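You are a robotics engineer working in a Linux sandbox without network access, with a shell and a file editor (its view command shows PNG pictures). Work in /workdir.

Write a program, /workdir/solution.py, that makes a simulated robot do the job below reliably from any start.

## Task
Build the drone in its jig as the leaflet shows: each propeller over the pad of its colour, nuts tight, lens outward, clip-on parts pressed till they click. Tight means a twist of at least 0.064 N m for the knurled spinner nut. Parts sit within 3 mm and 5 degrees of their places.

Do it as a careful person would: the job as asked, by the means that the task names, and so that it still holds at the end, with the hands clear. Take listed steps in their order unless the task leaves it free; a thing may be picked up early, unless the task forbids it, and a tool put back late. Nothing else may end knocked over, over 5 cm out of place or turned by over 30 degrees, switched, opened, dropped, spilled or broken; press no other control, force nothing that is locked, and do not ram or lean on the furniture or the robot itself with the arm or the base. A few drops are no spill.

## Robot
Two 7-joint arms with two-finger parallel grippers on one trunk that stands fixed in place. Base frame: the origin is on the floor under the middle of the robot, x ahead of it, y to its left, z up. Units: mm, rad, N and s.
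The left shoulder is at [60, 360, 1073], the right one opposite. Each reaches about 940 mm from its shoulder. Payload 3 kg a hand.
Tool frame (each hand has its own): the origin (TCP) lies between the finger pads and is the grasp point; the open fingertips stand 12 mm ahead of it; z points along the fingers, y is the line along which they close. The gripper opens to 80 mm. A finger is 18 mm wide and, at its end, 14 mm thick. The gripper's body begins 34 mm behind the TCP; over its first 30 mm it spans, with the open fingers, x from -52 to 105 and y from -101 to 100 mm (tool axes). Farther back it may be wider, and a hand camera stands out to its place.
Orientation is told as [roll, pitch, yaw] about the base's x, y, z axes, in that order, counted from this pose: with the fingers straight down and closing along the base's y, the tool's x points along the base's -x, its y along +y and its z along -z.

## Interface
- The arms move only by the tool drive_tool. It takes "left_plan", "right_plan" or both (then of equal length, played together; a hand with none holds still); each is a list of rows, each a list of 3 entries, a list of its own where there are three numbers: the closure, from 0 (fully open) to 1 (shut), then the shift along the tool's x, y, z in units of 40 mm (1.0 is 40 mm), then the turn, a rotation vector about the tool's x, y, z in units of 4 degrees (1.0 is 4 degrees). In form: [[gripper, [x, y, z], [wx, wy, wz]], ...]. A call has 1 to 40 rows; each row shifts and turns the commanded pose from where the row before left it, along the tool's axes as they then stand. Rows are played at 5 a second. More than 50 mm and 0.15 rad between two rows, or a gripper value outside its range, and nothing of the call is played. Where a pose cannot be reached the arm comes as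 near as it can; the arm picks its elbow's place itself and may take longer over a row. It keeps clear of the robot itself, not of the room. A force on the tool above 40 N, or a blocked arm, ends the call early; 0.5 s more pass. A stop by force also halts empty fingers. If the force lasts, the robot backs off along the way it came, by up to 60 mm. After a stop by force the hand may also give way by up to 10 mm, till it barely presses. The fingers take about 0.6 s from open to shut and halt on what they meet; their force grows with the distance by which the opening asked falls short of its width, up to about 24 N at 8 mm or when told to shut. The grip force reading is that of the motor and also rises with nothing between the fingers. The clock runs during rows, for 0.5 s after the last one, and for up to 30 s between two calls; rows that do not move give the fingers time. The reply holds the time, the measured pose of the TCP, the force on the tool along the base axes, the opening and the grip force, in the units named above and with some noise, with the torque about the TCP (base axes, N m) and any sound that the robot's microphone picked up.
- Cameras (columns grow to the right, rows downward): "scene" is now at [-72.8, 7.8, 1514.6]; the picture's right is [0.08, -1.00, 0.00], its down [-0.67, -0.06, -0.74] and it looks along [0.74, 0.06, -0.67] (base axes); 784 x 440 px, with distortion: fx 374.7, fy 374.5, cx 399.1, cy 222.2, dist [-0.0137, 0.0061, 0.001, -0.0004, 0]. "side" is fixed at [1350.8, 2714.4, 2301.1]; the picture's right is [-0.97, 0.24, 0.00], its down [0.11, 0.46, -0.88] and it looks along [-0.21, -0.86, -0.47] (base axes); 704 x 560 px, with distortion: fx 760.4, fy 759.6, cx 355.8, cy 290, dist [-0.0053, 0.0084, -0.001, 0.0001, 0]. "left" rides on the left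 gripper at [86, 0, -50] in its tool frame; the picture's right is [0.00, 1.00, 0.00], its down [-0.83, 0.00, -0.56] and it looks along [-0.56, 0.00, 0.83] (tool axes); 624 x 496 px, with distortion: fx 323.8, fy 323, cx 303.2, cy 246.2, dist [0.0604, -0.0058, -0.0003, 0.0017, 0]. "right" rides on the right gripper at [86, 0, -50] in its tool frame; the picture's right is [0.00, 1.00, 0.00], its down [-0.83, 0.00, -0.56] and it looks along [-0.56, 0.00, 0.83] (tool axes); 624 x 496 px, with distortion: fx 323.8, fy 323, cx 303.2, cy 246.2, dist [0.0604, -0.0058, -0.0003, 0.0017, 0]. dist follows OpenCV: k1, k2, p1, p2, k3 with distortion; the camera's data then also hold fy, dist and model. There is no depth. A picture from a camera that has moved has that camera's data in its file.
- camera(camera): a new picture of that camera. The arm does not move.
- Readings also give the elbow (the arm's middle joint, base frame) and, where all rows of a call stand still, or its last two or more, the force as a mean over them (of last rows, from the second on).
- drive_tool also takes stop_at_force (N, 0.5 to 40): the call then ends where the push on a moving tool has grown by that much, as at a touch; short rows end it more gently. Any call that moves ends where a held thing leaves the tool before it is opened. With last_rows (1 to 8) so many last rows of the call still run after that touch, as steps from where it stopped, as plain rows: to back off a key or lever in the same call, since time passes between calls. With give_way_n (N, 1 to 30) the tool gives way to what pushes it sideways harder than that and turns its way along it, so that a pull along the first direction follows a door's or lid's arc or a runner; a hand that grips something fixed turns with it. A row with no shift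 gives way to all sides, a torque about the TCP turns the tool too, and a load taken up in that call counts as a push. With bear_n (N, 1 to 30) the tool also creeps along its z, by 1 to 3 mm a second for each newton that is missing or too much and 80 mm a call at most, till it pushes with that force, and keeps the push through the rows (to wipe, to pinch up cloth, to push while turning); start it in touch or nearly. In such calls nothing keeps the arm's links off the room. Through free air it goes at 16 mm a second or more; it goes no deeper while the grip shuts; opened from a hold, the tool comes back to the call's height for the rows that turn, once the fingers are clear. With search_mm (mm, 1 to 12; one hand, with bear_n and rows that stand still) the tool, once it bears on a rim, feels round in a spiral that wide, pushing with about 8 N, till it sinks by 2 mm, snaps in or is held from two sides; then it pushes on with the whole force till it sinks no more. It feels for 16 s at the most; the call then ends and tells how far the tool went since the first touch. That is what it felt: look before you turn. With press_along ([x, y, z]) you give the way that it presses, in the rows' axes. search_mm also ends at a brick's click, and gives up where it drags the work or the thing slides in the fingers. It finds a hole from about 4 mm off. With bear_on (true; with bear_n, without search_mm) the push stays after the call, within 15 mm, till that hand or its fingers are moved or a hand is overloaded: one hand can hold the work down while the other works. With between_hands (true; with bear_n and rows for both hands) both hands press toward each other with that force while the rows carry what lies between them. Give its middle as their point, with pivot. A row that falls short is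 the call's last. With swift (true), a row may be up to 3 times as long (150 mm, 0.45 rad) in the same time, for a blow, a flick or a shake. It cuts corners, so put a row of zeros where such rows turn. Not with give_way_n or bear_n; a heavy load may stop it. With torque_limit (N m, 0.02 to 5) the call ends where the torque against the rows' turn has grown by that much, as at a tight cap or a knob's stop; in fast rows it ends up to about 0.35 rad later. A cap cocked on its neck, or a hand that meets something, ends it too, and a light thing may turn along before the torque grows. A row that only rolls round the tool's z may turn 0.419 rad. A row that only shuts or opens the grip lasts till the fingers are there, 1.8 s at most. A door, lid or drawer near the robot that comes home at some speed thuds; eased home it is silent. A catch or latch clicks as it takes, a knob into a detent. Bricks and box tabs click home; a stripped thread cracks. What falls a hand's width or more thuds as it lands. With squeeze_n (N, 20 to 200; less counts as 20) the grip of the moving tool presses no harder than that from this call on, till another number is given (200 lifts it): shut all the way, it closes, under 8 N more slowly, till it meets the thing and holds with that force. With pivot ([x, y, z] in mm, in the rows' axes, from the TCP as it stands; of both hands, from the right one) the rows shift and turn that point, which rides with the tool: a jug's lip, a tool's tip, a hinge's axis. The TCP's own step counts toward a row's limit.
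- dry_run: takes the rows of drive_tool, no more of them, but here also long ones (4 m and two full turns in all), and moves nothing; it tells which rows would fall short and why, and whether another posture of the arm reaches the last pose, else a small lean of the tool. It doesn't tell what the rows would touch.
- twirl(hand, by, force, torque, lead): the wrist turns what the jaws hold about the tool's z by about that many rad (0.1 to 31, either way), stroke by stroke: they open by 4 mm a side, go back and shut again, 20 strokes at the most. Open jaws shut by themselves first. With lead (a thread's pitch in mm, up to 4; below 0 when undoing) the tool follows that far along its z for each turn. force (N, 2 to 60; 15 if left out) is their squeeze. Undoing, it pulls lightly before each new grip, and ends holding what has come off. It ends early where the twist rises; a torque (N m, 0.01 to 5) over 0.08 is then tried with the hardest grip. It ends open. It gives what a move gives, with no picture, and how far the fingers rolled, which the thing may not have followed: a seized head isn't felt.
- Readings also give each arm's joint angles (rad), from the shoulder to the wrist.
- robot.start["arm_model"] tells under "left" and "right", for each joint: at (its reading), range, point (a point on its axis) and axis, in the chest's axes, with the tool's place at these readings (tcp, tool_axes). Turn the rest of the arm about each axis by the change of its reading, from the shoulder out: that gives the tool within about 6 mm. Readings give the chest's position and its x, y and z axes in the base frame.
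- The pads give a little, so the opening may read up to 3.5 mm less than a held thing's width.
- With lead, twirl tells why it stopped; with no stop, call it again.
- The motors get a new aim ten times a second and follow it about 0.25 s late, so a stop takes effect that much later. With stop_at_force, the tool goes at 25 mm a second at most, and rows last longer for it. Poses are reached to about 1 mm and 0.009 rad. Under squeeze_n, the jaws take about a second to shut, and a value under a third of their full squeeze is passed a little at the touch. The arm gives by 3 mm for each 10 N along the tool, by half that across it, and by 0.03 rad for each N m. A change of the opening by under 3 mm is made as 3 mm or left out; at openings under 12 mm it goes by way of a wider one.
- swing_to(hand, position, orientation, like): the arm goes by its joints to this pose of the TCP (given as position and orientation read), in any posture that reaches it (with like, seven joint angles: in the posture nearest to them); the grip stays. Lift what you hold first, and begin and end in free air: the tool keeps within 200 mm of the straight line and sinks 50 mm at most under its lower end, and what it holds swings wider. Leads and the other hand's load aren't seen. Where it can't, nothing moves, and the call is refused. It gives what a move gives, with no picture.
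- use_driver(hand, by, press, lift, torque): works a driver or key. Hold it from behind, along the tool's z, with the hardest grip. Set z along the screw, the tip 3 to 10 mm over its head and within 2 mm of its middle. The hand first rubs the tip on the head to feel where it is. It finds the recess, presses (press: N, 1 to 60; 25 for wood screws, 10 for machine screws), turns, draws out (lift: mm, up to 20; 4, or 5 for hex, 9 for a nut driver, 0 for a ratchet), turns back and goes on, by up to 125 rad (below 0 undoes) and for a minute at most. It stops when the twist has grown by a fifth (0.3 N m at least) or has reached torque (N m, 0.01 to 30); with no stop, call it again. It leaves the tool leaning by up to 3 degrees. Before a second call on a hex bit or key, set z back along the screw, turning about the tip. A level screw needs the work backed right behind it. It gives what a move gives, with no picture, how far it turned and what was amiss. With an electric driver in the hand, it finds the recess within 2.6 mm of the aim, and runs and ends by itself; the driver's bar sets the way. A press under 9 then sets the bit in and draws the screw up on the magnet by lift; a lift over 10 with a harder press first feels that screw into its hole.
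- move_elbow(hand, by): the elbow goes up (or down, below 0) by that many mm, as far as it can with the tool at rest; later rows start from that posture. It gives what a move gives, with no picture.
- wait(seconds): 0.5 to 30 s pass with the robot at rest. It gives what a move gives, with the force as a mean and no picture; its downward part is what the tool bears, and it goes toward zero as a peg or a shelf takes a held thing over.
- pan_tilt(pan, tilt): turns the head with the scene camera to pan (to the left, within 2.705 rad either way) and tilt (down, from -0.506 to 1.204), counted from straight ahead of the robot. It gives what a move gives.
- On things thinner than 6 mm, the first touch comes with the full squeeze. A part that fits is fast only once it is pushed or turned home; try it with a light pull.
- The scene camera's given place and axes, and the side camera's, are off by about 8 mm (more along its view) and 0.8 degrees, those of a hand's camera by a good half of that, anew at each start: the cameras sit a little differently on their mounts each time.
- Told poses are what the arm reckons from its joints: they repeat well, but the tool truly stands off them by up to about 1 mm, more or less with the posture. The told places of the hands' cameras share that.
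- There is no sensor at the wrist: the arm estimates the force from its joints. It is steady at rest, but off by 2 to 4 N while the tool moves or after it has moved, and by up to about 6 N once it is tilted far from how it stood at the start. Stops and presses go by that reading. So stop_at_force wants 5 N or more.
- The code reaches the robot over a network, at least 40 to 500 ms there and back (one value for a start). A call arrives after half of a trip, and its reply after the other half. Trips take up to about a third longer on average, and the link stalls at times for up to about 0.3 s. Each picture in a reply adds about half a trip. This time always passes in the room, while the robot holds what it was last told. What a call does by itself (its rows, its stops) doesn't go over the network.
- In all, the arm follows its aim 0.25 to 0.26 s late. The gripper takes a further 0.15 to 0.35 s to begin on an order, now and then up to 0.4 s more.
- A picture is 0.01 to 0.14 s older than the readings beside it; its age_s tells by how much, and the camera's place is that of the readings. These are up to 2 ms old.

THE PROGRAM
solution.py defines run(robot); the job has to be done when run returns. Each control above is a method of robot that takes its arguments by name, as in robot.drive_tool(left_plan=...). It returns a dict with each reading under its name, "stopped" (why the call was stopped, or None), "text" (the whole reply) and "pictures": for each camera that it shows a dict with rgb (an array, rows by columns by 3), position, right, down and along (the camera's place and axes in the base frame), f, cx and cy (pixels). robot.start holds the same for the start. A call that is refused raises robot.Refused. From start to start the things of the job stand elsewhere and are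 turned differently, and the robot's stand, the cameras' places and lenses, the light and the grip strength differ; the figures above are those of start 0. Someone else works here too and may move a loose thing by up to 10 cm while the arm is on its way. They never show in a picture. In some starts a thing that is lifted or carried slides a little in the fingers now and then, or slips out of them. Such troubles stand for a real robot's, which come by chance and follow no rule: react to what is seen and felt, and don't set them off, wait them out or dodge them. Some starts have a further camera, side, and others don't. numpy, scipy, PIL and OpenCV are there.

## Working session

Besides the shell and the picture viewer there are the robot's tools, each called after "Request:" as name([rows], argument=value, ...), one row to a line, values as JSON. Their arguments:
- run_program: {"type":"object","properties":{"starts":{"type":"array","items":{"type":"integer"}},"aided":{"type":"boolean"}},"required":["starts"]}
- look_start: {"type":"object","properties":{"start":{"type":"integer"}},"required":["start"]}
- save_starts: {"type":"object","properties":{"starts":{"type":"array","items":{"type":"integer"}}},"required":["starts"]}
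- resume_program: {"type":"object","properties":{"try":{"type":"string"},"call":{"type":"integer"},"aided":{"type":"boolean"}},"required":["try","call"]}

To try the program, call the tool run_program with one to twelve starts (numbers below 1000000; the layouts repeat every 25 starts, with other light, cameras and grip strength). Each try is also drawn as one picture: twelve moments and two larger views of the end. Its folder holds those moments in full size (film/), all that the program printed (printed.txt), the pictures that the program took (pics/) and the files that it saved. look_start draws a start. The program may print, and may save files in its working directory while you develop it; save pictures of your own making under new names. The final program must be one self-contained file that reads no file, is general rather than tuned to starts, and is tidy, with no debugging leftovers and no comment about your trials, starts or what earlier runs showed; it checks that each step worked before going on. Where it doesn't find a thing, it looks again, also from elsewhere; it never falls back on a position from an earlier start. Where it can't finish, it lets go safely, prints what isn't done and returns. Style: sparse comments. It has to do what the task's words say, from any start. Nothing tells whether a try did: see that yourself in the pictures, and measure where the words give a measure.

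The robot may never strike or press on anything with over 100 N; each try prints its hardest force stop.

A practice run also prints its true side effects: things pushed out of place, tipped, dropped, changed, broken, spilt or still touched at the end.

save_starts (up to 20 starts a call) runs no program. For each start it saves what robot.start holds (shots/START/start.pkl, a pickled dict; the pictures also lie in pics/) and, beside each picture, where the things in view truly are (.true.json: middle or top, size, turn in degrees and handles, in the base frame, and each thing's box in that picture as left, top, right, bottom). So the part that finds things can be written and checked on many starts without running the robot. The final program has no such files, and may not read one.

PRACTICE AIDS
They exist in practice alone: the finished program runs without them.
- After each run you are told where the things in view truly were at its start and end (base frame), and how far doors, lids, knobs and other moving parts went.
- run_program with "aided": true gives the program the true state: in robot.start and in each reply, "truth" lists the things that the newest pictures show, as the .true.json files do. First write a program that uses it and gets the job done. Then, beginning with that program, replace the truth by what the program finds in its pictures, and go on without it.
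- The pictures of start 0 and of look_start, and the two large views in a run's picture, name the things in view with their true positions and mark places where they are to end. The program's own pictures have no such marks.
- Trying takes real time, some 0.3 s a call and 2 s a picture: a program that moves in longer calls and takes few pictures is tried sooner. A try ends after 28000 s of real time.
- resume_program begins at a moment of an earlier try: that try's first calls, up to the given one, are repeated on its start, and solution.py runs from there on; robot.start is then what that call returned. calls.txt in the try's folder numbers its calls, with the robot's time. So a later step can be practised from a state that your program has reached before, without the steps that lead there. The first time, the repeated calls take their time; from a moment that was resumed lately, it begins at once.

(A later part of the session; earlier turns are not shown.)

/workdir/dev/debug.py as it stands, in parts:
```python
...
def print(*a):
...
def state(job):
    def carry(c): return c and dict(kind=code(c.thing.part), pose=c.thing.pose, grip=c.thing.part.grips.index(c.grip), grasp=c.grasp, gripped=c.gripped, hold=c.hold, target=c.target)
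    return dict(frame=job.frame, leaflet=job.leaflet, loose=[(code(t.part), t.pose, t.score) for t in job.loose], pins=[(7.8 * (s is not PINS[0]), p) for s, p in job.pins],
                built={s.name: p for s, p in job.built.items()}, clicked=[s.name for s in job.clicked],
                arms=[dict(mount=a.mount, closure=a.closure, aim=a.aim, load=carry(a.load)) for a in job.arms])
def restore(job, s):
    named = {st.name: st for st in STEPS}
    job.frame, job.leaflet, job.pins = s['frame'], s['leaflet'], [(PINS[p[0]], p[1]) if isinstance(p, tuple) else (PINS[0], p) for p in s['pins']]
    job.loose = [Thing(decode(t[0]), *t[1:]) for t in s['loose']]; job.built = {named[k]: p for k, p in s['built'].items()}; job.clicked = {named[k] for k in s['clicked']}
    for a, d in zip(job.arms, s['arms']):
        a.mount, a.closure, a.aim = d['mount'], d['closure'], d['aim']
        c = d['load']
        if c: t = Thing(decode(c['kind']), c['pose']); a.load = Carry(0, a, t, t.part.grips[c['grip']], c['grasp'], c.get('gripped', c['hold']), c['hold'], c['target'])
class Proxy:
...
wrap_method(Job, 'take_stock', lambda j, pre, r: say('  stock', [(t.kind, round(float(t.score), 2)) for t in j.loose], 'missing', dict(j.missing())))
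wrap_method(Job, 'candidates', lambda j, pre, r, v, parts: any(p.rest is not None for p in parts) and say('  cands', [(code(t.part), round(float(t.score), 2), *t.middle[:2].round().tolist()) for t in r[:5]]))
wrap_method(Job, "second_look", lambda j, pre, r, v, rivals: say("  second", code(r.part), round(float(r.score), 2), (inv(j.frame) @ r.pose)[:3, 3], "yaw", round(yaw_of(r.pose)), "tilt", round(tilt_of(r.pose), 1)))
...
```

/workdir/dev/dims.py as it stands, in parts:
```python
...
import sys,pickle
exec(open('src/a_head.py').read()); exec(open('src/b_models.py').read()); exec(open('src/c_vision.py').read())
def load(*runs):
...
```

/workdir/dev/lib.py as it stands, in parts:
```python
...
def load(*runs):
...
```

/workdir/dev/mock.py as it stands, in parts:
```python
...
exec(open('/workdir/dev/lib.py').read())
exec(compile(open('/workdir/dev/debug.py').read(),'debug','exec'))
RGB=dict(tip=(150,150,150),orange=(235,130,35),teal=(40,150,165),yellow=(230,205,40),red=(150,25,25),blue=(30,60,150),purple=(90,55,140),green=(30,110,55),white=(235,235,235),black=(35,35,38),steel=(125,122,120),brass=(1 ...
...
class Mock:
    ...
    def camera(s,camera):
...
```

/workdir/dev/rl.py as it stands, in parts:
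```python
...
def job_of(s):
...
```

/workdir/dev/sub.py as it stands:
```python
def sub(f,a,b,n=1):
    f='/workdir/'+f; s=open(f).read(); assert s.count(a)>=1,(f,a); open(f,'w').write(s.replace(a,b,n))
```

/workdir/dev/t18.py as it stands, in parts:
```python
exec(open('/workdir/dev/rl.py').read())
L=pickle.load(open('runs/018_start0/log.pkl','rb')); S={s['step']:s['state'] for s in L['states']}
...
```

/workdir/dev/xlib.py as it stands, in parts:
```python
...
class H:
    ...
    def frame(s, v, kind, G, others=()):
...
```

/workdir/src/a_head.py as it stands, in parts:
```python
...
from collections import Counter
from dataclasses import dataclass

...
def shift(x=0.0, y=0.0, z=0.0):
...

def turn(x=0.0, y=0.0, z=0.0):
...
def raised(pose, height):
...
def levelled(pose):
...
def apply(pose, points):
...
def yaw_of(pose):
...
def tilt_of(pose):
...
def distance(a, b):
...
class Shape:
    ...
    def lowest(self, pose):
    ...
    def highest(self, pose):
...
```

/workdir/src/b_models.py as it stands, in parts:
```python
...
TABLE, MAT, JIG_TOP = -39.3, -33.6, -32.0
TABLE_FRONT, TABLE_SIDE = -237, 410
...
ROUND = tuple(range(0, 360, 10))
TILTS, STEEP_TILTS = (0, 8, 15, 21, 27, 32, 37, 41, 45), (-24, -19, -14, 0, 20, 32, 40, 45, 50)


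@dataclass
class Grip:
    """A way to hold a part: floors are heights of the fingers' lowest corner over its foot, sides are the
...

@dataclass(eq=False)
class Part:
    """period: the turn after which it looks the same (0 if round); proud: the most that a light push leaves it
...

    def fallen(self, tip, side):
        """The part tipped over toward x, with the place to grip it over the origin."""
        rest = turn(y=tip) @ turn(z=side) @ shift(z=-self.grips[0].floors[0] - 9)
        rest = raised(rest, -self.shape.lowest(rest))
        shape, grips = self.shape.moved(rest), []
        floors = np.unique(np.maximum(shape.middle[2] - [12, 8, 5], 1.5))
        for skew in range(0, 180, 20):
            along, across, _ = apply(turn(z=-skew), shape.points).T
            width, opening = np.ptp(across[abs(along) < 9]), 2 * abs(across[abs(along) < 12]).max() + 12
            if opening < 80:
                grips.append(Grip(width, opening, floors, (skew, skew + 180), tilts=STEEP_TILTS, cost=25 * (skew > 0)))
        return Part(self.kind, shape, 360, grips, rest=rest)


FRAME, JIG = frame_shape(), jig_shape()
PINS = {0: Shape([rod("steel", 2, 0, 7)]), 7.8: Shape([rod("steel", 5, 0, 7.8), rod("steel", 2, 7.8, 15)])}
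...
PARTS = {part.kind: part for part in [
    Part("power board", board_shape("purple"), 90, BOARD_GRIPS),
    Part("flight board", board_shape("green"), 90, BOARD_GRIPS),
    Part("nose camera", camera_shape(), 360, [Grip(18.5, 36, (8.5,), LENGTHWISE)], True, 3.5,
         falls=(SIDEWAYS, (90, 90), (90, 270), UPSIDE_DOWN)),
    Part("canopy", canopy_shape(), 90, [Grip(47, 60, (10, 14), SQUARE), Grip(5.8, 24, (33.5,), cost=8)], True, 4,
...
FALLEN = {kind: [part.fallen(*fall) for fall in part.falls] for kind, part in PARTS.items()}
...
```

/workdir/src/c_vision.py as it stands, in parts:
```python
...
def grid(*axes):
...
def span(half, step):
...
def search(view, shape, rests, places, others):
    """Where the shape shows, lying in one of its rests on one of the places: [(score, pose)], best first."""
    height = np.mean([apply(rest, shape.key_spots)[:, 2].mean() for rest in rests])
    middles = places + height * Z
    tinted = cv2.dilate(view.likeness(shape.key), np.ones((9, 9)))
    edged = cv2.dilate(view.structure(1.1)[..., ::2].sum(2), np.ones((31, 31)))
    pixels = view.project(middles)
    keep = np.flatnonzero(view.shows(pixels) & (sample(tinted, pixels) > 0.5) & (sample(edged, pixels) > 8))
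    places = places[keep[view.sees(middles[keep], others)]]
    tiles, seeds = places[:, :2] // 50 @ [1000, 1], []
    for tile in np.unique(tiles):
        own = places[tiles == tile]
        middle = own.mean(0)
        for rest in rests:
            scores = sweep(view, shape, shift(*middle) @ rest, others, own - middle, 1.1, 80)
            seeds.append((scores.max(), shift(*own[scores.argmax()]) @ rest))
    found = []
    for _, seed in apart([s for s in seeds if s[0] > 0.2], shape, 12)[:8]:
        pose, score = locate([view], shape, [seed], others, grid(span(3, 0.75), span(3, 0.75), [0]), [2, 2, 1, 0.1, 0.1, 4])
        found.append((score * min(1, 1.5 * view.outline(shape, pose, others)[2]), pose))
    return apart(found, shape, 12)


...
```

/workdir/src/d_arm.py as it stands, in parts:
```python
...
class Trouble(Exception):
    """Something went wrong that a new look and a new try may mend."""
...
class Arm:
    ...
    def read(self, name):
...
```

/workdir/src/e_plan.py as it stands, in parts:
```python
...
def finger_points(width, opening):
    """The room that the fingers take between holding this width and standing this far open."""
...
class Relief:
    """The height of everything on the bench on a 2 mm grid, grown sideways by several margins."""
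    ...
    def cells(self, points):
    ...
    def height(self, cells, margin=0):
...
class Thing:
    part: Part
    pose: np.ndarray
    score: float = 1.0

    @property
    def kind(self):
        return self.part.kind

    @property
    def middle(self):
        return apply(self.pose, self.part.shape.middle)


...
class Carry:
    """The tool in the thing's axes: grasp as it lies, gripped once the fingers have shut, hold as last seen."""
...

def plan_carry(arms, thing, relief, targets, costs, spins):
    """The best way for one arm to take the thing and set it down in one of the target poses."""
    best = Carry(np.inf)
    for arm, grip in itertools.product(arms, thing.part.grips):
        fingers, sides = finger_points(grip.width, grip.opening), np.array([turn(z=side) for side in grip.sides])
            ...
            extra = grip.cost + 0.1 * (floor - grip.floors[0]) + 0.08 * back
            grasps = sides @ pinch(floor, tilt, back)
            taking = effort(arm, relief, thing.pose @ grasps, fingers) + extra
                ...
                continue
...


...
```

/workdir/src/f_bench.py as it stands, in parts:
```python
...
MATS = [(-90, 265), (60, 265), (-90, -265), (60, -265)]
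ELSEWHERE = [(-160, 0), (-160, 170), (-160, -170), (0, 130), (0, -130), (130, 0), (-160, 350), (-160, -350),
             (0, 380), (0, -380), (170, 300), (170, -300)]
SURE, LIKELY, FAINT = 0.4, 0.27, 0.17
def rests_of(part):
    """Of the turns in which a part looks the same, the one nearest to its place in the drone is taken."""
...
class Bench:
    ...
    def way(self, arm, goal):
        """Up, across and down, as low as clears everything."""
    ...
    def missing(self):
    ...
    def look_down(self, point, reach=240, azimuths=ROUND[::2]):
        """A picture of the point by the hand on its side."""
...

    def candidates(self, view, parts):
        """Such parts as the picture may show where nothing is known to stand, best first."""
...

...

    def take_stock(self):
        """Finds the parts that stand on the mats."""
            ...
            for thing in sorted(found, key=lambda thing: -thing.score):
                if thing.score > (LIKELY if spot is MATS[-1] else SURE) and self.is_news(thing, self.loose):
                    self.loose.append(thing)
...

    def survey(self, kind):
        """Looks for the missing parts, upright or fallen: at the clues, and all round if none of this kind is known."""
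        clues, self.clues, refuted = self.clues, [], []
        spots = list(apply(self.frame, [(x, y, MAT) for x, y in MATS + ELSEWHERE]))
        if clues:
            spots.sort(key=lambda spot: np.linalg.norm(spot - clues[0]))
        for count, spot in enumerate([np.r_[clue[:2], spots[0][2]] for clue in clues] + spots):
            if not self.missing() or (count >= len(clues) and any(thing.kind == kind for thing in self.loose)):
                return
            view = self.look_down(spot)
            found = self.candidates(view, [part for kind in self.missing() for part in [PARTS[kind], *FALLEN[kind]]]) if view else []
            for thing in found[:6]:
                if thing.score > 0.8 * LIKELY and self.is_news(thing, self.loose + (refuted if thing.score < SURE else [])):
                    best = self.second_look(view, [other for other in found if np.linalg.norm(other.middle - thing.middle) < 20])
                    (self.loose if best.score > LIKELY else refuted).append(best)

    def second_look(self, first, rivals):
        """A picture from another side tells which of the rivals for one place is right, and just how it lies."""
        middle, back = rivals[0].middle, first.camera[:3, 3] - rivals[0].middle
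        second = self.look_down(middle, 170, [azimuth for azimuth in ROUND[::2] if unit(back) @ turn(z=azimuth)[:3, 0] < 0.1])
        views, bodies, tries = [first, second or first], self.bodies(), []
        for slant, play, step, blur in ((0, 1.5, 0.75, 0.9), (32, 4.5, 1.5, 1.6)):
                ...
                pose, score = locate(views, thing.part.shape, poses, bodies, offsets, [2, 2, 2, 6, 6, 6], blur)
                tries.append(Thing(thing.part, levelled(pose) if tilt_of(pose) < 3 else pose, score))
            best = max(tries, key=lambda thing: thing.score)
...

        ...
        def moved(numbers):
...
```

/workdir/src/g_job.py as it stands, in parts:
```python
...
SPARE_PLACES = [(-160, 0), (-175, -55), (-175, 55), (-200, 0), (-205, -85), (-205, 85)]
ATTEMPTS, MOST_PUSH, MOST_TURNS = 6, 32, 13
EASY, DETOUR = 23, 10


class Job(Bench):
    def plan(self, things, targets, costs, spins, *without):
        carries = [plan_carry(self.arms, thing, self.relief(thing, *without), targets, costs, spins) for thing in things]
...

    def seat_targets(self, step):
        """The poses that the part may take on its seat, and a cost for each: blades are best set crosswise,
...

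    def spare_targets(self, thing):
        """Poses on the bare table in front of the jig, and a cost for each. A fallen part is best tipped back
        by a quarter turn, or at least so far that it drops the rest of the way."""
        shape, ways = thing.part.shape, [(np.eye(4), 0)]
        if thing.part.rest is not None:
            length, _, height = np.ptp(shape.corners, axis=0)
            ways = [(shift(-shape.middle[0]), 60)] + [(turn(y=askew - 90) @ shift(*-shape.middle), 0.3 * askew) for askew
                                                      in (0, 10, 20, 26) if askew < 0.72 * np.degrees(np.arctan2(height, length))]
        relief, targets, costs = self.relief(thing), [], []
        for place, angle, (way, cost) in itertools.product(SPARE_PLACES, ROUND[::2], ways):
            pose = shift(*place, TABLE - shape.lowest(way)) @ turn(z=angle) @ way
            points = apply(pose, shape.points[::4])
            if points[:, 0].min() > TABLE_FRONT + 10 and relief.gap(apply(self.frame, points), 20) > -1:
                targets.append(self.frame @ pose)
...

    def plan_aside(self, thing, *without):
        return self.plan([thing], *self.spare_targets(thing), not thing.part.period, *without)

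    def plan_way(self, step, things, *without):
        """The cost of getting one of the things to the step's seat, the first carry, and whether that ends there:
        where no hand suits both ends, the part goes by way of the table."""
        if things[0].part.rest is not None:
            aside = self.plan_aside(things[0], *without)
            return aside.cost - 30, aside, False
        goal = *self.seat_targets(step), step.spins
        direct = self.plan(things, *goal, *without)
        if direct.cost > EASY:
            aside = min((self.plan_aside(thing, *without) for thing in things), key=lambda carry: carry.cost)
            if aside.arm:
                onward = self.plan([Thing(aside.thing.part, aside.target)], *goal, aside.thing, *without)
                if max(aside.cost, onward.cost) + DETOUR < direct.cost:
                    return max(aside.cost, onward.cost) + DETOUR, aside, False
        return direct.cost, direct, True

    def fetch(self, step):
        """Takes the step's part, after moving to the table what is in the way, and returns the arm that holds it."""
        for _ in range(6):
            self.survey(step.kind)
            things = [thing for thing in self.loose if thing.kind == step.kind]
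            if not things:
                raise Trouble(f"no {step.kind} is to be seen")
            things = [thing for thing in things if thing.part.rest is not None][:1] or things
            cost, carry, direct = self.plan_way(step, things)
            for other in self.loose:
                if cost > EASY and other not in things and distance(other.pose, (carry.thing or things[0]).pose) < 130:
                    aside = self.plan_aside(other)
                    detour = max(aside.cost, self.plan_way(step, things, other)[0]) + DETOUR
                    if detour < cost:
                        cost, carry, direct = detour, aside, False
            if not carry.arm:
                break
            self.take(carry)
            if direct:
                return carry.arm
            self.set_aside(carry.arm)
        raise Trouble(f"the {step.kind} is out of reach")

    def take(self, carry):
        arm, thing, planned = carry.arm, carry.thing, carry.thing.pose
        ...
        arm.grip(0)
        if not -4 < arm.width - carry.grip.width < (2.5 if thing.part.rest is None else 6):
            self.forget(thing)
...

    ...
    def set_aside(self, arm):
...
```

```bash
cd /workdir && cat > /tmp/e6.py <<'EOF'
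exec(open('/workdir/dev/sub.py').read())
sub('src/a_head.py','from dataclasses import dataclass','from dataclasses import dataclass, replace')
sub('src/b_models.py','''@dataclass
class Grip:''','''@dataclass(eq=False)
class Grip:''')
sub('src/b_models.py','''    def fallen(self, tip, side):
''','''    def rough_grips(self):
        """Grips that are only good enough to get the part out of a tight spot."""
        top, first = self.shape.highest(np.eye(4)), self.grips[0]
        grips = [replace(grip, floors=np.linspace(grip.floors[0], min(top - 4, grip.floors[-1] + 6), 3),
                         tilts=STEEP_TILTS, cost=grip.cost + 20) for grip in self.grips]
        if "propeller" in self.kind:
            grips.append(replace(first, width=16, floors=(1.2,), backs=(22, 42), tilts=STEEP_TILTS, cost=30))
        return grips if self.rest is None else []

    def fallen(self, tip, side):
''')
sub('src/e_plan.py','''    score: float = 1.0

''','''    score: float = 1.0
    stray: bool = False

''')
s=open('src/e_plan.py').read()
a=s.index('def plan_carry('); b=s.index('            grasps = sides @ pinch')
s=s[:a]+'''def plan_carry(arms, thing, grips, relief, targets, costs, spins):
    """The best way for one arm to take the thing and set it down in one of the target poses."""
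    best = Carry(np.inf)
    for grip, arm in itertools.product(grips, arms):
        fingers, sides = finger_points(grip.width, grip.opening), np.array([turn(z=side) for side in grip.sides])
        for floor, back, tilt in itertools.product(grip.floors, grip.backs, grip.tilts):
            extra = grip.cost + 0.3 * (floor - grip.floors[0]) + 0.08 * back
            if extra > best.cost:
                continue
'''+s[b:]
open('src/e_plan.py','w').write(s)

s=open('src/g_job.py').read()
a=s.index('    def plan(self'); b=s.index('    def seat_targets(')
s=s[:a]+s[b:]
a=s.index('    def plan_aside('); b=s.index('    def take(self')
s=s[:a]+'''    def plan_aside(self, thing, *without):
        return plan_carry(self.arms, thing, thing.part.grips + thing.part.rough_grips(), self.relief(thing, *without),
                          *self.spare_targets(thing), not thing.part.period)

    def plan_way(self, step, things, *without):
        """The cost of getting one of the things to the step's seat, the first carry, and whether that ends there:
        where no hand suits both ends, the part goes by way of the table."""
        def to_seat(thing, *gone):
            return plan_carry(self.arms, thing, thing.part.grips, self.relief(thing, *gone), *self.seat_targets(step), step.spins)

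        direct = min((to_seat(thing, *without) for thing in things if thing.part.rest is None), key=COST, default=Carry(np.inf))
        if direct.cost > EASY:
            aside = min((self.plan_aside(thing, *without) for thing in things), key=COST)
            if aside.arm:
                onward = to_seat(Thing(PARTS[step.kind], levelled(aside.target)), aside.thing, *without)
                if max(aside.cost, onward.cost) + DETOUR < direct.cost:
                    return max(aside.cost, onward.cost) + DETOUR, aside, False
        return direct.cost, direct, True

    def plan_fetch(self, step, things):
        """The first carry and whether it ends on the seat; it may be that of a neighbour that is in the way."""
        cost, carry, direct = self.plan_way(step, things)
        for other in self.loose:
            if cost > EASY and other not in things and distance(other.pose, (carry.thing or things[0]).pose) < 130:
                aside = self.plan_aside(other)
                detour = max(aside.cost, self.plan_way(step, things, other)[0]) + DETOUR
                if detour < cost - 30 * things[0].stray:
                    cost, carry, direct = detour, aside, False
        return carry, direct

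    def fetch(self, step):
        """Takes the step's part, a stray one first, and returns the arm that holds it."""
        for _ in range(8):
            self.survey(step.kind)
            things = [thing for thing in self.loose if thing.kind == step.kind]
            groups = [[thing] for thing in things if thing.stray] + [[thing for thing in things if not thing.stray]]
            plans = (self.plan_fetch(step, group) for group in groups if group)
            carry, direct = next((plan for plan in plans if plan[0].arm), (None, False))
            if not carry:
                break
            self.take(carry)
            if direct:
                return carry.arm
            self.set_aside(carry.arm)
        raise Trouble(f"the {step.kind} is out of reach" if things else f"no {step.kind} is to be seen")

'''+s[b:]
s=s.replace('''EASY, DETOUR = 23, 10
''','''EASY, DETOUR, COST = 23, 10, attrgetter("cost")
''')
s=s.replace('''                onward = to_seat(Thing(PARTS[step.kind], levelled(aside.target)), aside.thing, *without)
''','''                onward = to_seat(Thing(aside.thing.part, aside.target), aside.thing, *without) if upright else Carry(0)
''').replace('''        direct = min((to_seat(thing, *without) for thing in things if thing.part.rest is None), key=COST, default=Carry(np.inf))
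''','''        upright = things[0].part.rest is None
        direct = min((to_seat(thing, *without) for thing in things), key=COST) if upright else Carry(np.inf)
''')
open('src/g_job.py','w').write(s)
sub('src/a_head.py','from dataclasses import dataclass, replace\n','from dataclasses import dataclass, replace\nfrom operator import attrgetter\n')

s=open('src/f_bench.py').read()
a=s.index('    def candidates('); b=s.index('    def take_stock(')
s=s[:a]+'''    def candidates(self, view, parts, on_top=False):
        """Such parts as the picture may show on the table and the mats, or on top of things too; best first."""
        bodies, found = [body for body in self.bodies() if body[0] not in PINS.values()], []
        places = apply(self.frame, grid(np.arange(TABLE_FRONT + 10, 300, 2), span(TABLE_SIDE + 60, 2), [MAT]))
        if on_top:
            relief = Relief(self.frame, bodies)
            tops = np.c_[places[:, :2], relief.height(relief.cells(places))]
            places = np.vstack([places, tops[abs(tops[:, 2] - self.frame[2, 3] - 8) < 32]])
        places = places[np.linalg.norm(places - view.camera[:3, 3], axis=1) < 330]
        for part in parts:
            found += [Thing(part, pose, score) for score, pose
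                      in search(view, part.shape, rests_of(part), places + (part.pin or 0) * Z, bodies) if score > FAINT]
        return sorted(found, key=lambda thing: -thing.score)

    def is_news(self, thing, *refuted):
        known = self.loose + [Thing(PARTS[step.kind], self.frame @ pose) for step, pose in self.built.items()]
        return thing.kind in self.missing() and all(np.linalg.norm(thing.middle - other.middle) > 12 for other in [*known, *refuted])

'''+s[b:]
s=s.replace('self.is_news(thing, self.loose):','self.is_news(thing):')
a=s.index('    def survey('); b=s.index('    def second_look(')
s=s[:a]+'''    def survey(self, kind):
        """Looks for the missing parts, upright or fallen, first at the clues and then all round."""
        clues, self.clues, refuted = self.clues, [], []
        if not clues and any(thing.kind == kind for thing in self.loose):
            return
        spots = list(apply(self.frame, [(x, y, MAT) for x, y in MATS + ELSEWHERE]))
        if clues:
            spots.sort(key=lambda spot: np.linalg.norm(spot - clues[0]))
        for spot in [np.r_[clue[:2], spots[0][2]] for clue in clues] + spots:
            parts = [part for kind in self.missing() for part in [PARTS[kind], *FALLEN[kind]]]
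            view = parts and self.look_down(spot)
            found = self.candidates(view, parts, True) if view else []
            for thing in found[:6]:
                if thing.score > 0.8 * LIKELY and self.is_news(thing, *(refuted if thing.score < SURE else [])):
                    best = self.second_look(view, [other for other in found if np.linalg.norm(other.middle - thing.middle) < 20])
                    if best.score > LIKELY and self.is_news(best):
                        self.loose.append(best)
                    else:
                        refuted.append(thing)

'''+s[b:]
s=s.replace('levelled(pose) if tilt_of(pose) < 3 else pose, score))','levelled(pose) if tilt_of(pose) < 3 else pose, score, True))')
open('src/f_bench.py','w').write(s)
sub('src/c_vision.py','tiles, seeds = places[:, :2] // 50 @ [1000, 1], []','tiles, seeds = places // [50, 50, 20] @ [1e6, 1e3, 1], []')
sub('dev/debug.py',"lambda j, pre, r, v, parts: any(","lambda j, pre, r, v, parts, *a: any(")
sub('dev/debug.py',"grip=c.thing.part.grips.index(c.grip)","grip=vars(c.grip)")
sub('dev/debug.py',"t.part.grips[c['grip']]","Grip(**c['grip'])")
sub('dev/debug.py',"t.pose, t.score) for t in job.loose","t.pose, t.score, t.stray) for t in job.loose")
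sub('dev/rl.py',"t.part.grips[c['grip']]","Grip(**c['grip']) if isinstance(c['grip'],dict) else t.part.grips[c['grip']]")
EOF
python3 /tmp/e6.py; export OMP_NUM_THREADS=1; (timeout 550 python3 dev/mock.py 11 /workdir/dev/ex22.py > /tmp/m10.txt 2>&1 &  timeout 550 python3 dev/mock.py 13 /workdir/dev/ex22.py > /tmp/m12.txt 2>&1; wait); grep -c CRASH /tmp/m10.txt /tmp/m12.txt;  cat /tmp/m10.txt /tmp/m12.txt | grep -v "  frame\|  load\|  sight\|  lower\|RECOVER\|  took\|  follow\|cands\|gauge\|press\|practice\|stock\|bearings\| None$" | cut -c1-170 | head -150
```

```text
/tmp/m10.txt:0
/tmp/m12.txt:0
[  29     56] == install nose camera real 15 cpu 15
[  29     56]  take nose camera right cost 6.9 w18.5 [ 702.65 -285.76  748.56] az1 t0 W567 b34 r-175 s0 -> az0 t0 W685 b56 r-147 s0
[  38     69]   DROPPED nose camera row 3 of 16 [ -67.04 -278.53   72.17]
[  44     78]   second nose camera 0.76 [ -67.22 -348.16  -33.55] yaw 29 tilt 0.0
[  48     83]   second flight board 0.56 [  66.24 -283.19  -33.39] yaw 2 tilt 0.0
[  48     83]  take nose camera right cost 8.6 w18.5 [ 702.57 -285.87  748.46] az29 t0 W567 b34 r-202 s0 -> az0 t0 W685 b56 r-147 s0
[  66    105]     ! drive_tool None snap
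[  70    109] == install battery real 19 cpu 19
[  70    109]  take antenna right cost 9.4 w15.7 [ 898.03 -287.1   748.53] az0 t21 W691 b34 r-173 s3 -> az-20 t21 W583 b32 r-91 s35
[  79    125]   DROPPED antenna row 9 of 22 [ -51.7  -135.27  120.07]
[  84    133]   second antenna 0.67 [  -4.95 -188.04  -33.42] yaw 0 tilt 0.0
[  84    133]  take battery right cost 13.7 w33.5 [ 921.11 -223.76  748.43] az2 t27 W696 b25 r-166 s8 -> az-0 t27 W699 b35 r-132 s24
[ 103    158]     ! drive_tool None snap
[ 107    162] == install near right motor real 23 cpu 23
[ 107    162]  take motor right cost 7.4 w27.3 [ 696.17 -216.06  748.52] az1 t0 W573 b34 r-168 s0 -> az20 t0 W622 b44 r-172 s0
[ 116    177]   DROPPED motor row 4 of 11 [ -75.77 -186.25   56.21]
[ 122    186]   second motor 0.72 [ -75.62 -247.61  -33.3 ] yaw 2 tilt 0.0
[ 122    186]  take motor right cost 7.9 w27.3 [ 694.11 -185.41  748.61] az-88 t0 W579 b35 r-77 s0 -> az20 t0 W622 b44 r-172 s0
[ 140    209] == install near left motor real 27 cpu 27
[ 140    209]  take motor right cost 9.6 w27.3 [ 692.96 -151.22  748.45] az-39 t15 W569 b28 r-97 s28 -> az20 t15 W682 b39 r-154 s8
[ 149    223]   DROPPED motor row 7 of 14 [-74.83  -8.26  71.81]
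[ 155    232]   second motor 0.71 [-84.48 -94.59   0.66] yaw 2 tilt 0.0
[ 159    237]   second motor 0.75 [  -8.58 -275.35  -33.38] yaw 0 tilt 0.0
[ 161    239]   second motor 0.73 [ -11.66 -211.64  -33.04] yaw 1 tilt 0.0
[ 167    258]   second motor 0.49 [-81.08 -76.44 -39.3 ] yaw 0 tilt 0.0
[ 167    258]  take motor right cost 9.6 w27.3 [ 760.85 -213.09  748.48] az-59 t15 W625 b39 r-90 s23 -> az20 t15 W682 b39 r-154 s8
[ 185    281] == install near right propeller real 35 cpu 35
[ 185    281]  take teal propeller left cost 10.3 w14 [756.28 399.97 756.53] az93 t0 W617 b41 r-90 s0 -> az10 t0 W652 b51 r-138 s0
[ 195    302]   DROPPED teal propeller row 8 of 18 [-44.54 104.21  61.17]
[ 201    310]   second teal propeller 0.71 [-41.26 171.56 -33.47] yaw 12 tilt 0.0
[ 201    310]  take teal propeller left cost 8.9 w14 [728.67 233.88 748.27] az102 t0 W601 b38 r-67 s0 -> az10 t0 W652 b51 r-138 s0
[ 217    330] == install near right nut real 39 cpu 39
[ 217    330]  take nut left cost 8.3 w15.7 [620.76 290.93 748.51] az30 t0 W488 b24 r-143 s0 -> az-20 t0 W651 b52 r-168 s0
[ 226    346]   DROPPED nut row 10 of 15 [-85.37 -60.88  71.78]
[ 236    372]   second nut 0.67 [-78.8  232.19 -32.67] yaw 0 tilt 0.0
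[ 238    376]   second nut 0.62 [ -8.86 236.01 -32.62] yaw -1 tilt 0.0
[ 240    379]   second ('nut', 0) 0.25 [-56.45  64.67 -32.85] yaw 180 tilt 21.7
[ 242    382]   second ('nut', 0) 0.32 [ -5.45  91.84 -38.46] yaw 2 tilt 22.5
[ 242    382]  take nut left cost 8.6 w15.7 [691.03 294.19 749.01] az91 t0 W556 b32 r-83 s0 -> az-20 t0 W651 b52 r-168 s0
[ 257    404] == install antenna real 50 cpu 51
[ 257    404]  take antenna left cost 9.9 w15.7 [ 764.69 -125.79  748.5 ] az-30 t27 W692 b27 r-171 s5 -> az-20 t27 W691 b29 r-180 s0
[ 266    417]   DROPPED antenna row 4 of 12 [ 46.12 -94.58 107.93]
[ 272    432]   second ('antenna', 0) 0.38 [  -8.99 -210.48  -29.76] yaw -111 tilt 4.5
[ 272    432]  take motor right cost 11.6 w27.3 [ 757.9  -149.19  748.57] az-99 t0 W649 b46 r-64 s0 -> az-120 t0 W584 b35 r-20 s0
[ 278    441] PRINT the fingers shut to 18 mm on the motor.
[ 284    450]   second motor 0.73 [ -11.76 -211.56  -33.49] yaw 1 tilt 0.0
[ 284    450]  take motor right cost 11.6 w27.3 [ 758.05 -149.12  748.47] az-99 t0 W649 b46 r-64 s0 -> az-120 t0 W584 b35 r-20 s0
[ 290    459] PRINT the fingers shut to 18 mm on the motor.
[ 296    468]   second motor 0.73 [ -11.77 -211.42  -33.59] yaw 1 tilt 0.0
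[ 296    468]  take motor right cost 11.6 w27.3 [ 758.04 -148.98  748.36] az-99 t0 W649 b46 r-64 s0 -> az-120 t0 W584 b35 r-20 s0
[ 302    477] PRINT the fingers shut to 18 mm on the motor.
[ 302    477] FAILED antenna
[ 305    485] end real 61 cpu 61
[  29     55] == install nose camera real 13 cpu 13
[  29     55]  take nose camera right cost 7.2 w18.5 [ 595.64 -240.78  748.25] az0 t0 W471 b23 r-168 s0 -> az0 t0 W685 b56 r-147 s0
[  38     70]   DROPPED nose camera row 10 of 15 [-77.81 -33.85  72.11]
[  48     85]   second nose camera 0.55 [-89.92 -67.41 -39.15] yaw 0 tilt 0.0
[  48     85] PRINT the nose camera is out of reach.
[  49     87] PRINT the nose camera is out of reach.
[  49     87] PRINT the nose camera is out of reach.
[  49     87] FAILED nose camera
[  49     87] == install battery real 18 cpu 19
[  49     87]  take battery right cost 16.1 w33.5 [ 814.92 -184.09  748.32] az-179 t0 W703 b59 r12 s0 -> az20 t0 W604 b39 r-162 s0
[  58    103]   DROPPED battery row 4 of 34 [  31.86 -216.27   72.05]
[  64    112]   second battery 0.78 [  36.73 -238.36  -33.66] yaw 45 tilt 0.0
[  64    112]  take battery right cost 12.9 w33.5 [ 806.62 -176.02  748.28] az-135 t0 W688 b54 r-32 s0 -> az-180 t0 W614 b40 r38 s0
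[  80    133]   set aside az-180 t0 W609 b42 r38 s0
[  80    133]  take battery left cost 10.5 w33.5 [610.01  62.15 742.79] az0 t8 W517 b20 r-141 s11 -> az0 t8 W696 b51 r-156 s4
[ 100    162]     ! drive_tool None snap
[ 104    166] == install near right motor real 28 cpu 28
[ 104    166]  take motor right cost 7.4 w27.3 [ 655.06 -169.92  748.42] az10 t0 W546 b31 r-172 s0 -> az20 t0 W622 b44 r-172 s0
[ 114    186]   DROPPED motor row 2 of 9 [ -99.51 -163.43   62.03]
[ 120    195]   second motor 0.75 [-115.65 -167.48  -33.02] yaw 1 tilt 0.0
[ 122    197]   second ('motor', 0) 0.27 [-119.7  -223.19  -33.48] yaw -62 tilt 0.0
[ 122    197]  take ('motor', 0) right cost 21.7 w27.3 [ 650.1  -160.87  748.27] az-62 t14 W558 b38 r-120 s22 -> az-40 t50 W626 b59 r-48 s64
[ 136    216]   set aside az-40 t51 W619 b60 r-49 s63
[ 140    224]   second ('motor', 1) 0.66 [-155.36   -3.67  -38.88] yaw -134 tilt 0.0
[ 140    224]  take ('motor', 1) right cost 73.0 w27.3 [614.41  58.65 742.87] az46 t0 W616 b40 r-189 s0 -> az-180 t0 W615 b40 r38 s0
[ 154    247]   set aside az-180 t0 W610 b42 r38 s0
[ 158    253]   second ('motor', 1) 0.63 [-160.01   -0.22  -38.81] yaw -16 tilt 0.0
[ 158    253]  take ('motor', 1) right cost 70.6 w27.3 [609.75  62.1  742.94] az-16 t20 W589 b28 r-93 s37 -> az-20 t20 W592 b30 r-90 s36
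[ 172    271]   set aside az-20 t20 W587 b31 r-93 s34
[ 176    278]   second ('motor', 1) 0.61 [-159.79   -0.09  -38.68] yaw -149 tilt 0.0
[ 176    278]  take ('motor', 1) left cost 23.2 w27.3 [609.97  62.22 743.07] az-149 t19 W534 b25 r98 s43 -> az40 t51 W552 b51 r-38 s77
[ 191    309]   set aside az40 t51 W541 b52 r-41 s75
[ 197    329]   second ('motor', 0) 0.65 [-156.64    3.01  -38.75] yaw 40 tilt 0.0
[ 197    329]  take ('motor', 0) right cost 71.2 w27.3 [613.13  65.32 743.  ] az-140 t0 W619 b40 r-3 s0 -> az-180 t0 W617 b40 r37 s0
[ 212    354]   set aside az-180 t0 W613 b43 r37 s0
[ 216    360]   second ('motor', 0) 0.54 [-156.37   -0.09  -39.24] yaw 0 tilt 0.0
[ 216    360]  take ('motor', 0) left cost 70.2 w27.3 [613.4   62.23 742.52] az-180 t0 W551 b31 r28 s0 -> az-180 t0 W551 b31 r28 s0
[ 231    385]   set aside az180 t0 W545 b35 r28 s0
[ 237    405]   second ('motor', 0) 0.65 [-156.65    0.35  -39.08] yaw 0 tilt 0.0
[ 237    405]  take ('motor', 0) left cost 70.2 w27.3 [613.11  62.67 742.68] az-180 t0 W550 b31 r29 s0 -> az-180 t0 W551 b31 r28 s0
[ 251    423]   set aside az-180 t0 W545 b35 r28 s0
[ 257    444]   second ('motor', 0) 0.63 [-156.59    0.33  -39.3 ] yaw 0 tilt 0.0
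[ 257    444]  take ('motor', 0) left cost 70.2 w27.3 [613.17  62.64 742.45] az180 t0 W550 b31 r28 s0 -> az-180 t0 W551 b31 r28 s0
[ 272    463]   set aside az180 t0 W545 b35 r28 s0
[ 272    463] PRINT the motor is out of reach.
[ 279    485]   second ('motor', 0) 0.62 [-157.01    0.3   -38.9 ] yaw 0 tilt 0.0
[ 279    485]  take ('motor', 0) left cost 70.2 w27.3 [612.76  62.62 742.86] az180 t0 W550 b31 r28 s0 -> az-180 t0 W551 b31 r28 s0
[ 293    503]   set aside az180 t0 W545 b35 r28 s0
[ 299    524]   second ('motor', 0) 0.62 [-156.51    0.42  -38.73] yaw 0 tilt 0.0
[ 299    524]  take ('motor', 0) left cost 70.2 w27.3 [613.26  62.74 743.03] az-180 t0 W550 b31 r29 s0 -> az-180 t0 W551 b31 r28 s0
[ 313    542]   set aside az-180 t0 W545 b35 r28 s0
[ 319    562]   second ('motor', 0) 0.65 [-156.34    0.17  -38.85] yaw 0 tilt 0.0
[ 319    562]  take ('motor', 0) left cost 70.2 w27.3 [613.42  62.49 742.9 ] az-180 t0 W551 b31 r28 s0 -> az-180 t0 W551 b31 r28 s0
[ 334    581]   set aside az-180 t0 W545 b34 r28 s0
[ 340    602]   second ('motor', 0) 0.62 [-156.68    0.14  -39.3 ] yaw 0 tilt 0.0
[ 340    602]  take ('motor', 0) left cost 70.2 w27.3 [613.08  62.46 742.45] az-180 t0 W550 b31 r28 s0 -> az-180 t0 W551 b31 r28 s0
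[ 355    621]   set aside az180 t0 W545 b35 r28 s0
[ 361    641]   second ('motor', 0) 0.64 [-156.71    0.1   -38.97] yaw 0 tilt 0.0
[ 361    641]  take ('motor', 0) left cost 70.2 w27.3 [613.06  62.42 742.78] az-180 t0 W550 b31 r28 s0 -> az-180 t0 W551 b31 r28 s0
[ 375    659]   set aside az-180 t0 W545 b34 r28 s0
[ 381    680]   second ('motor', 0) 0.63 [-156.92    0.22  -38.73] yaw 0 tilt 0.0
[ 381    680]  take ('motor', 0) left cost 70.2 w27.3 [612.84  62.54 743.03] az-180 t0 W550 b31 r28 s0 -> az-180 t0 W551 b31 r28 s0
[ 395    698]   set aside az-180 t0 W545 b34 r28 s0
[ 401    718]   second ('motor', 0) 0.63 [-156.56    0.22  -38.9 ] yaw 0 tilt 0.0
[ 401    718]  take ('motor', 0) left cost 70.2 w27.3 [613.21  62.54 742.85] az180 t0 W550 b31 r28 s0 -> az-180 t0 W551 b31 r28 s0
[ 415    736]   set aside az180 t0 W545 b34 r28 s0
[ 421    757]   second ('motor', 0) 0.63 [-156.7    -0.01  -39.17] yaw 0 tilt 0.0
[ 421    757]  take ('motor', 0) left cost 70.2 w27.3 [613.06  62.3  742.59] az-180 t0 W550 b31 r28 s0 -> az-180 t0 W551 b31 r28 s0
[ 436    776]   set aside az-180 t0 W545 b34 r28 s0
[ 436    776] PRINT the motor is out of reach.
[ 443    798]   second ('motor', 0) 0.62 [-156.89    0.13  -39.02] yaw 0 tilt 0.0
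[ 443    798]  take ('motor', 0) left cost 70.2 w27.3 [612.87  62.44 742.73] az-180 t0 W550 b31 r28 s0 -> az-180 t0 W551 b31 r28 s0
[ 458    817]   set aside az180 t0 W546 b35 r28 s0
[ 464    838]   second ('motor', 0) 0.64 [-156.6    -0.05  -38.92] yaw 0 tilt 0.0
[ 464    838]  take ('motor', 0) left cost 70.2 w27.3 [613.17  62.26 742.84] az180 t0 W550 b31 r28 s0 -> az-180 t0 W551 b31 r28 s0
[ 479    857]   set aside az180 t0 W545 b35 r28 s0
[ 485    877]   second ('motor', 0) 0.66 [-156.55   -0.11  -39.  ] yaw 0 tilt 0.0
[ 485    877]  take ('motor', 0) left cost 70.2 w27.3 [613.21  62.21 742.75] az-180 t0 W550 b31 r28 s0 -> az-180 t0 W551 b31 r28 s0
[ 499    895]   set aside az-180 t0 W545 b35 r28 s0
[ 505    916]   second ('motor', 0) 0.62 [-156.82   -0.05  -38.96] yaw 0 tilt 0.0
[ 505    916]  take ('motor', 0) left cost 70.2 w27.3 [612.94  62.27 742.8 ] az-180 t0 W550 b31 r28 s0 -> az-180 t0 W551 b31 r28 s0
[ 519    934]   set aside az180 t0 W545 b35 r28 s0
[ 525    954]   second ('motor', 0) 0.65 [-156.64    0.34  -38.87] yaw 0 tilt 0.0
[ 525    954]  take ('motor', 0) left cost 70.2 w27.3 [613.13  62.66 742.89] az-180 t0 W550 b31 r29 s0 -> az-180 t0 W551 b31 r28 s0
[ 539    972]   set aside az-180 t0 W545 b34 r28 s0
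[ 545    993]   second ('motor', 0) 0.61 [-156.78    0.11  -39.18] yaw 0 tilt 0.0
[ 545    993]  take ('motor', 0) left cost 70.2 w27.3 [612.99  62.43 742.57] az180 t0 W550 b31 r28 s0 -> az-180 t0 W551 b31 r28 s0
[ 559   1011]   set aside az-180 t0 W545 b34 r28 s0
[ 565   1031]   second ('motor', 0) 0.62 [-156.59   -0.04  -38.92] yaw 0 tilt 0.0
[ 565   1031]  take ('motor', 0) left cost 70.2 w27.3 [613.17  62.28 742.84] az-180 t0 W550 b31 r28 s0 -> az-180 t0 W551 b31 r28 s0
[ 579   1049]   set aside az-180 t0 W546 b35 r28 s0
[ 585   1070]   second ('motor', 0) 0.64 [-156.24   -0.13  -39.3 ] yaw 0 tilt 0.0
[ 585   1070]  take ('motor', 0) left cost 70.2 w27.3 [613.53  62.18 742.45] az180 t0 W551 b31 r28 s0 -> az-180 t0 W551 b31 r28 s0
[ 599   1088]   set aside az-180 t0 W545 b34 r28 s0
[ 599   1088] PRINT the motor is out of reach.
[ 599   1088] FAILED near right motor
[ 600   1090] == install near left motor real 352 cpu 352
```

```bash
cd /workdir && pkill -f mock.py; grep -n "def rough_grips" -A26 src/b_models.py | head -5; cat > /tmp/e7.py <<'EOF'
exec(open('/workdir/dev/sub.py').read())
s=open('src/b_models.py').read()
a=s.index('    def rough_grips('); b=s.index('FRAME, JIG = ')
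s=s[:a]+'''    def rough_grips(self):
        """Grips that are only good enough to get the upright part out of a tight spot."""
        first = self.grips[0]
        floors = np.linspace(first.floors[0], min(self.shape.highest(np.eye(4)) - 4, first.floors[-1] + 6), 3)
        grips = grips_all_round(self.shape, floors, 20)
        if "propeller" in self.kind:
            grips.append(replace(first, width=16, floors=(1.2,), backs=(22, 42), tilts=STEEP_TILTS, cost=30))
        return grips if self.rest is None else []

    def fallen(self, tip, side):
        """The part tipped over toward x, with the place to grip it over the origin."""
        rest = turn(y=tip) @ turn(z=side) @ shift(z=-self.grips[0].floors[0] - 9)
        rest = raised(rest, -self.shape.lowest(rest))
        shape = self.shape.moved(rest)
        floors = np.unique(np.maximum(shape.middle[2] - [12, 8, 5], 1.5))
        return Part(self.kind, shape, 360, grips_all_round(shape, floors, 0), rest=rest)


def grips_all_round(shape, floors, cost):
    grips = []
    for skew in (0, 22, 45, 68, 90, 112, 135, 158):
        along, across, _ = apply(turn(z=-skew), shape.points[shape.points[:, 2] > floors[0]]).T
        width, opening = np.ptp(across[abs(along) < 9]), 2 * abs(across[abs(along) < 12]).max() + 12
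        if opening < 80:
            grips.append(Grip(width, opening, floors, (skew, skew + 180), tilts=STEEP_TILTS, cost=cost + 25 * (skew > 0)))
    return grips


'''+s[b:]
s=s.replace('(-24, -19, -14, 0, 20, 32, 40, 45, 50)','(-24, -19, -14, 0, 10, 20, 30, 38, 45, 50)')
open('src/b_models.py','w').write(s)
s=open('src/g_job.py').read()
a=s.index('    def spare_targets('); b=s.index('            points = apply(pose, shape.points[::4])')
s=s[:a]+'''    def spare_targets(self, thing):
        """Poses on the bare table in front of the jig, and a cost for each. A fallen part is tipped back by a quarter
        turn, or so far that it drops the rest of the way; failing that it is laid down where that can be done."""
        shape, ways = thing.part.shape, [(turn(z=angle), 0) for angle in ROUND[::2]]
        if thing.part.rest is not None:
            length, _, height = np.ptp(shape.corners, axis=0)
            askews = [askew for askew in (0, 10, 20, 26) if askew < 0.72 * np.degrees(np.arctan2(height, length))]
            ways = ([(way @ turn(y=askew - 90) @ shift(*-shape.middle), 0.3 * askew) for way, _ in ways for askew in askews]
                    + [(way, 60 + 0.6 * abs(abs(yaw_of(way)) - TIPPING_YAW)) for way, _ in ways])
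        relief, targets, costs = self.relief(thing), [], []
        for place, (way, cost) in itertools.product(SPARE_PLACES, ways):
            pose = shift(*place, TABLE - shape.lowest(way)) @ way
'''+s[b:]
s=s.replace('ATTEMPTS, MOST_PUSH','TIPPING_YAW = 130\nATTEMPTS, MOST_PUSH')
s=s.replace('(2.5 if thing.part.rest is None else 6)','(2.5 if carry.grip.tilts is TILTS else 6)').replace('not -4 < arm.width','not -4 < arm.width')
open('src/g_job.py','w').write(s)

s=open('src/f_bench.py').read()
a=s.index('    def is_news('); b=s.index('    def second_look(')
s=s[:a]+'''    def is_news(self, thing, *others):
        known = self.loose + [Thing(PARTS[step.kind], self.frame @ pose) for step, pose in self.built.items()]
        return thing.kind in self.missing() and all(np.linalg.norm(thing.middle - other.middle) > 12 for other in [*known, *others])

    def enlist(self, things, least):
        for thing in sorted(things, key=lambda thing: -thing.score):
            if thing.score > least and self.is_news(thing):
                self.loose.append(thing)

    def take_stock(self):
        """Finds the parts that stand on the mats."""
        found = []
        for spot in MATS:
            view = self.look_down(apply(self.frame, (*spot, MAT)))
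            found += self.candidates(view, [PARTS[kind] for kind in self.missing()]) if view else []
            self.enlist(found, SURE)
        self.enlist(found, LIKELY)
        self.pins = [(PINS[thing.part.pin], raised(thing.pose, -thing.part.pin)) for thing in self.loose if thing.part.pin is not None]

    def survey(self, kind):
        """Looks for the missing parts, upright or fallen, first at the clues and then all round."""
        clues, self.clues, checked, sighted = self.clues, [], [], []
        if not clues and any(thing.kind == kind for thing in self.loose):
            return
        spots = list(apply(self.frame, [(x, y, MAT) for x, y in MATS + ELSEWHERE]))
        if clues:
            spots.sort(key=lambda spot: np.linalg.norm(spot - clues[0]))
        for spot in [np.r_[clue[:2], spots[0][2]] for clue in clues] + spots:
            parts = [part for kind in self.missing() for part in [PARTS[kind], *FALLEN[kind]]]
            view = parts and self.look_down(spot)
            found = self.candidates(view, parts, True) if view else []
            for thing in found[:4]:
                if thing.score > 0.8 * LIKELY and self.is_news(thing, *[other for other in checked if other.score > 0.85 * thing.score]):
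                    checked.append(thing)
                    sighted.append(self.second_look(view, [other for other in found if np.linalg.norm(other.middle - thing.middle) < 20]))
                    self.enlist(sighted, SURE)
        self.enlist(sighted, LIKELY)

'''+s[b:]
s=s.replace('else pose, score, True))','else pose, score - 0.002 * slant, True))')
open('src/f_bench.py','w').write(s)
EOF
python3 /tmp/e7.py; export OMP_NUM_THREADS=1; cat > dev/t19.py <<'EOF'
exec(open('/workdir/dev/rl.py').read())
L=pickle.load(open('runs/018_start0/log.pkl','rb')); S={s['step']:s['state'] for s in L['states']}
j=job_of(S['install near right nut']); j.loose=[t for t in j.loose if t.kind!='antenna']
K=sys.argv[1].split(',')
for k in K:
  for i,p in enumerate(FALLEN[k]):
    p.grips=p.grips[:1]; row=[]
    for yaw in range(-180,180,20):
        t=Thing(p,j.frame@shift(-160,0,TABLE)@turn(z=yaw)); c=j.plan_aside(t); row.append(f'{yaw}:{c.cost:.0f}')
    print(k,i,' '.join(row),flush=True)
EOF
timeout 500 python3 dev/t19.py "nut,motor,antenna,puck,canopy" > /tmp/a.txt & timeout 500 python3 dev/t19.py "nose camera,battery" > /tmp/b.txt; wait; cat /tmp/a.txt /tmp/b.txt
```

```text
133:    def rough_grips(self):
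134-        """Grips that are only good enough to get the part out of a tight spot."""
135-        top, first = self.shape.highest(np.eye(4)), self.grips[0]
136-        grips = [replace(grip, floors=np.linspace(grip.floors[0], min(top - 4, grip.floors[-1] + 6), 3),
137-                         tilts=STEEP_TILTS, cost=grip.cost + 20) for grip in self.grips]
nut 0 -180:23 -160:24 -140:25 -120:inf -100:inf -80:85 -60:80 -40:82 -20:80 0:78 20:80 40:86 60:inf 80:inf 100:85 120:81 140:28 160:23
motor 0 -180:23 -160:24 -140:25 -120:inf -100:inf -80:85 -60:81 -40:82 -20:81 0:78 20:80 40:86 60:inf 80:inf 100:84 120:82 140:28 160:23
motor 1 -180:23 -160:24 -140:25 -120:inf -100:inf -80:85 -60:81 -40:82 -20:81 0:78 20:80 40:86 60:inf 80:inf 100:84 120:81 140:83 160:23
antenna 0 -180:16 -160:17 -140:19 -120:inf -100:inf -80:85 -60:80 -40:82 -20:80 0:78 20:80 40:86 60:inf 80:inf 100:85 120:81 140:21 160:18
puck 0 -180:23 -160:24 -140:25 -120:inf -100:inf -80:85 -60:81 -40:82 -20:81 0:78 20:80 40:86 60:inf 80:inf 100:84 120:82 140:28 160:23
canopy 0 -180:21 -160:21 -140:24 -120:143 -100:144 -80:36 -60:80 -40:27 -20:80 0:34 20:34 40:83 60:192 80:193 100:22 120:32 140:26 160:21
canopy 1 -180:21 -160:21 -140:24 -120:inf -100:inf -80:86 -60:85 -40:29 -20:84 0:81 20:81 40:86 60:inf 80:inf 100:22 120:83 140:26 160:21
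nose camera 0 -180:23 -160:24 -140:24 -120:inf -100:inf -80:85 -60:81 -40:82 -20:81 0:78 20:80 40:86 60:inf 80:inf 100:84 120:82 140:27 160:23
nose camera 1 -180:23 -160:23 -140:25 -120:inf -100:inf -80:85 -60:81 -40:82 -20:81 0:78 20:80 40:86 60:inf 80:inf 100:84 120:81 140:27 160:23
nose camera 2 -180:22 -160:24 -140:25 -120:inf -100:inf -80:85 -60:81 -40:82 -20:81 0:78 20:80 40:86 60:inf 80:inf 100:84 120:81 140:27 160:23
nose camera 3 -180:24 -160:25 -140:25 -120:inf -100:inf -80:85 -60:81 -40:82 -20:81 0:78 20:80 40:86 60:inf 80:inf 100:84 120:81 140:29 160:24
battery 0 -180:22 -160:23 -140:25 -120:inf -100:inf -80:84 -60:80 -40:81 -20:80 0:77 20:79 40:86 60:inf 80:inf 100:25 120:81 140:26 160:22
battery 1 -180:20 -160:20 -140:21 -120:28 -100:29 -80:26 -60:79 -40:26 -20:28 0:26 20:26 40:80 60:81 80:31 100:20 120:26 140:25 160:21
battery 2 -180:21 -160:21 -140:22 -120:inf -100:inf -80:90 -60:95 -40:88 -20:85 0:83 20:84 40:102 60:inf 80:inf 100:85 120:84 140:28 160:21
```

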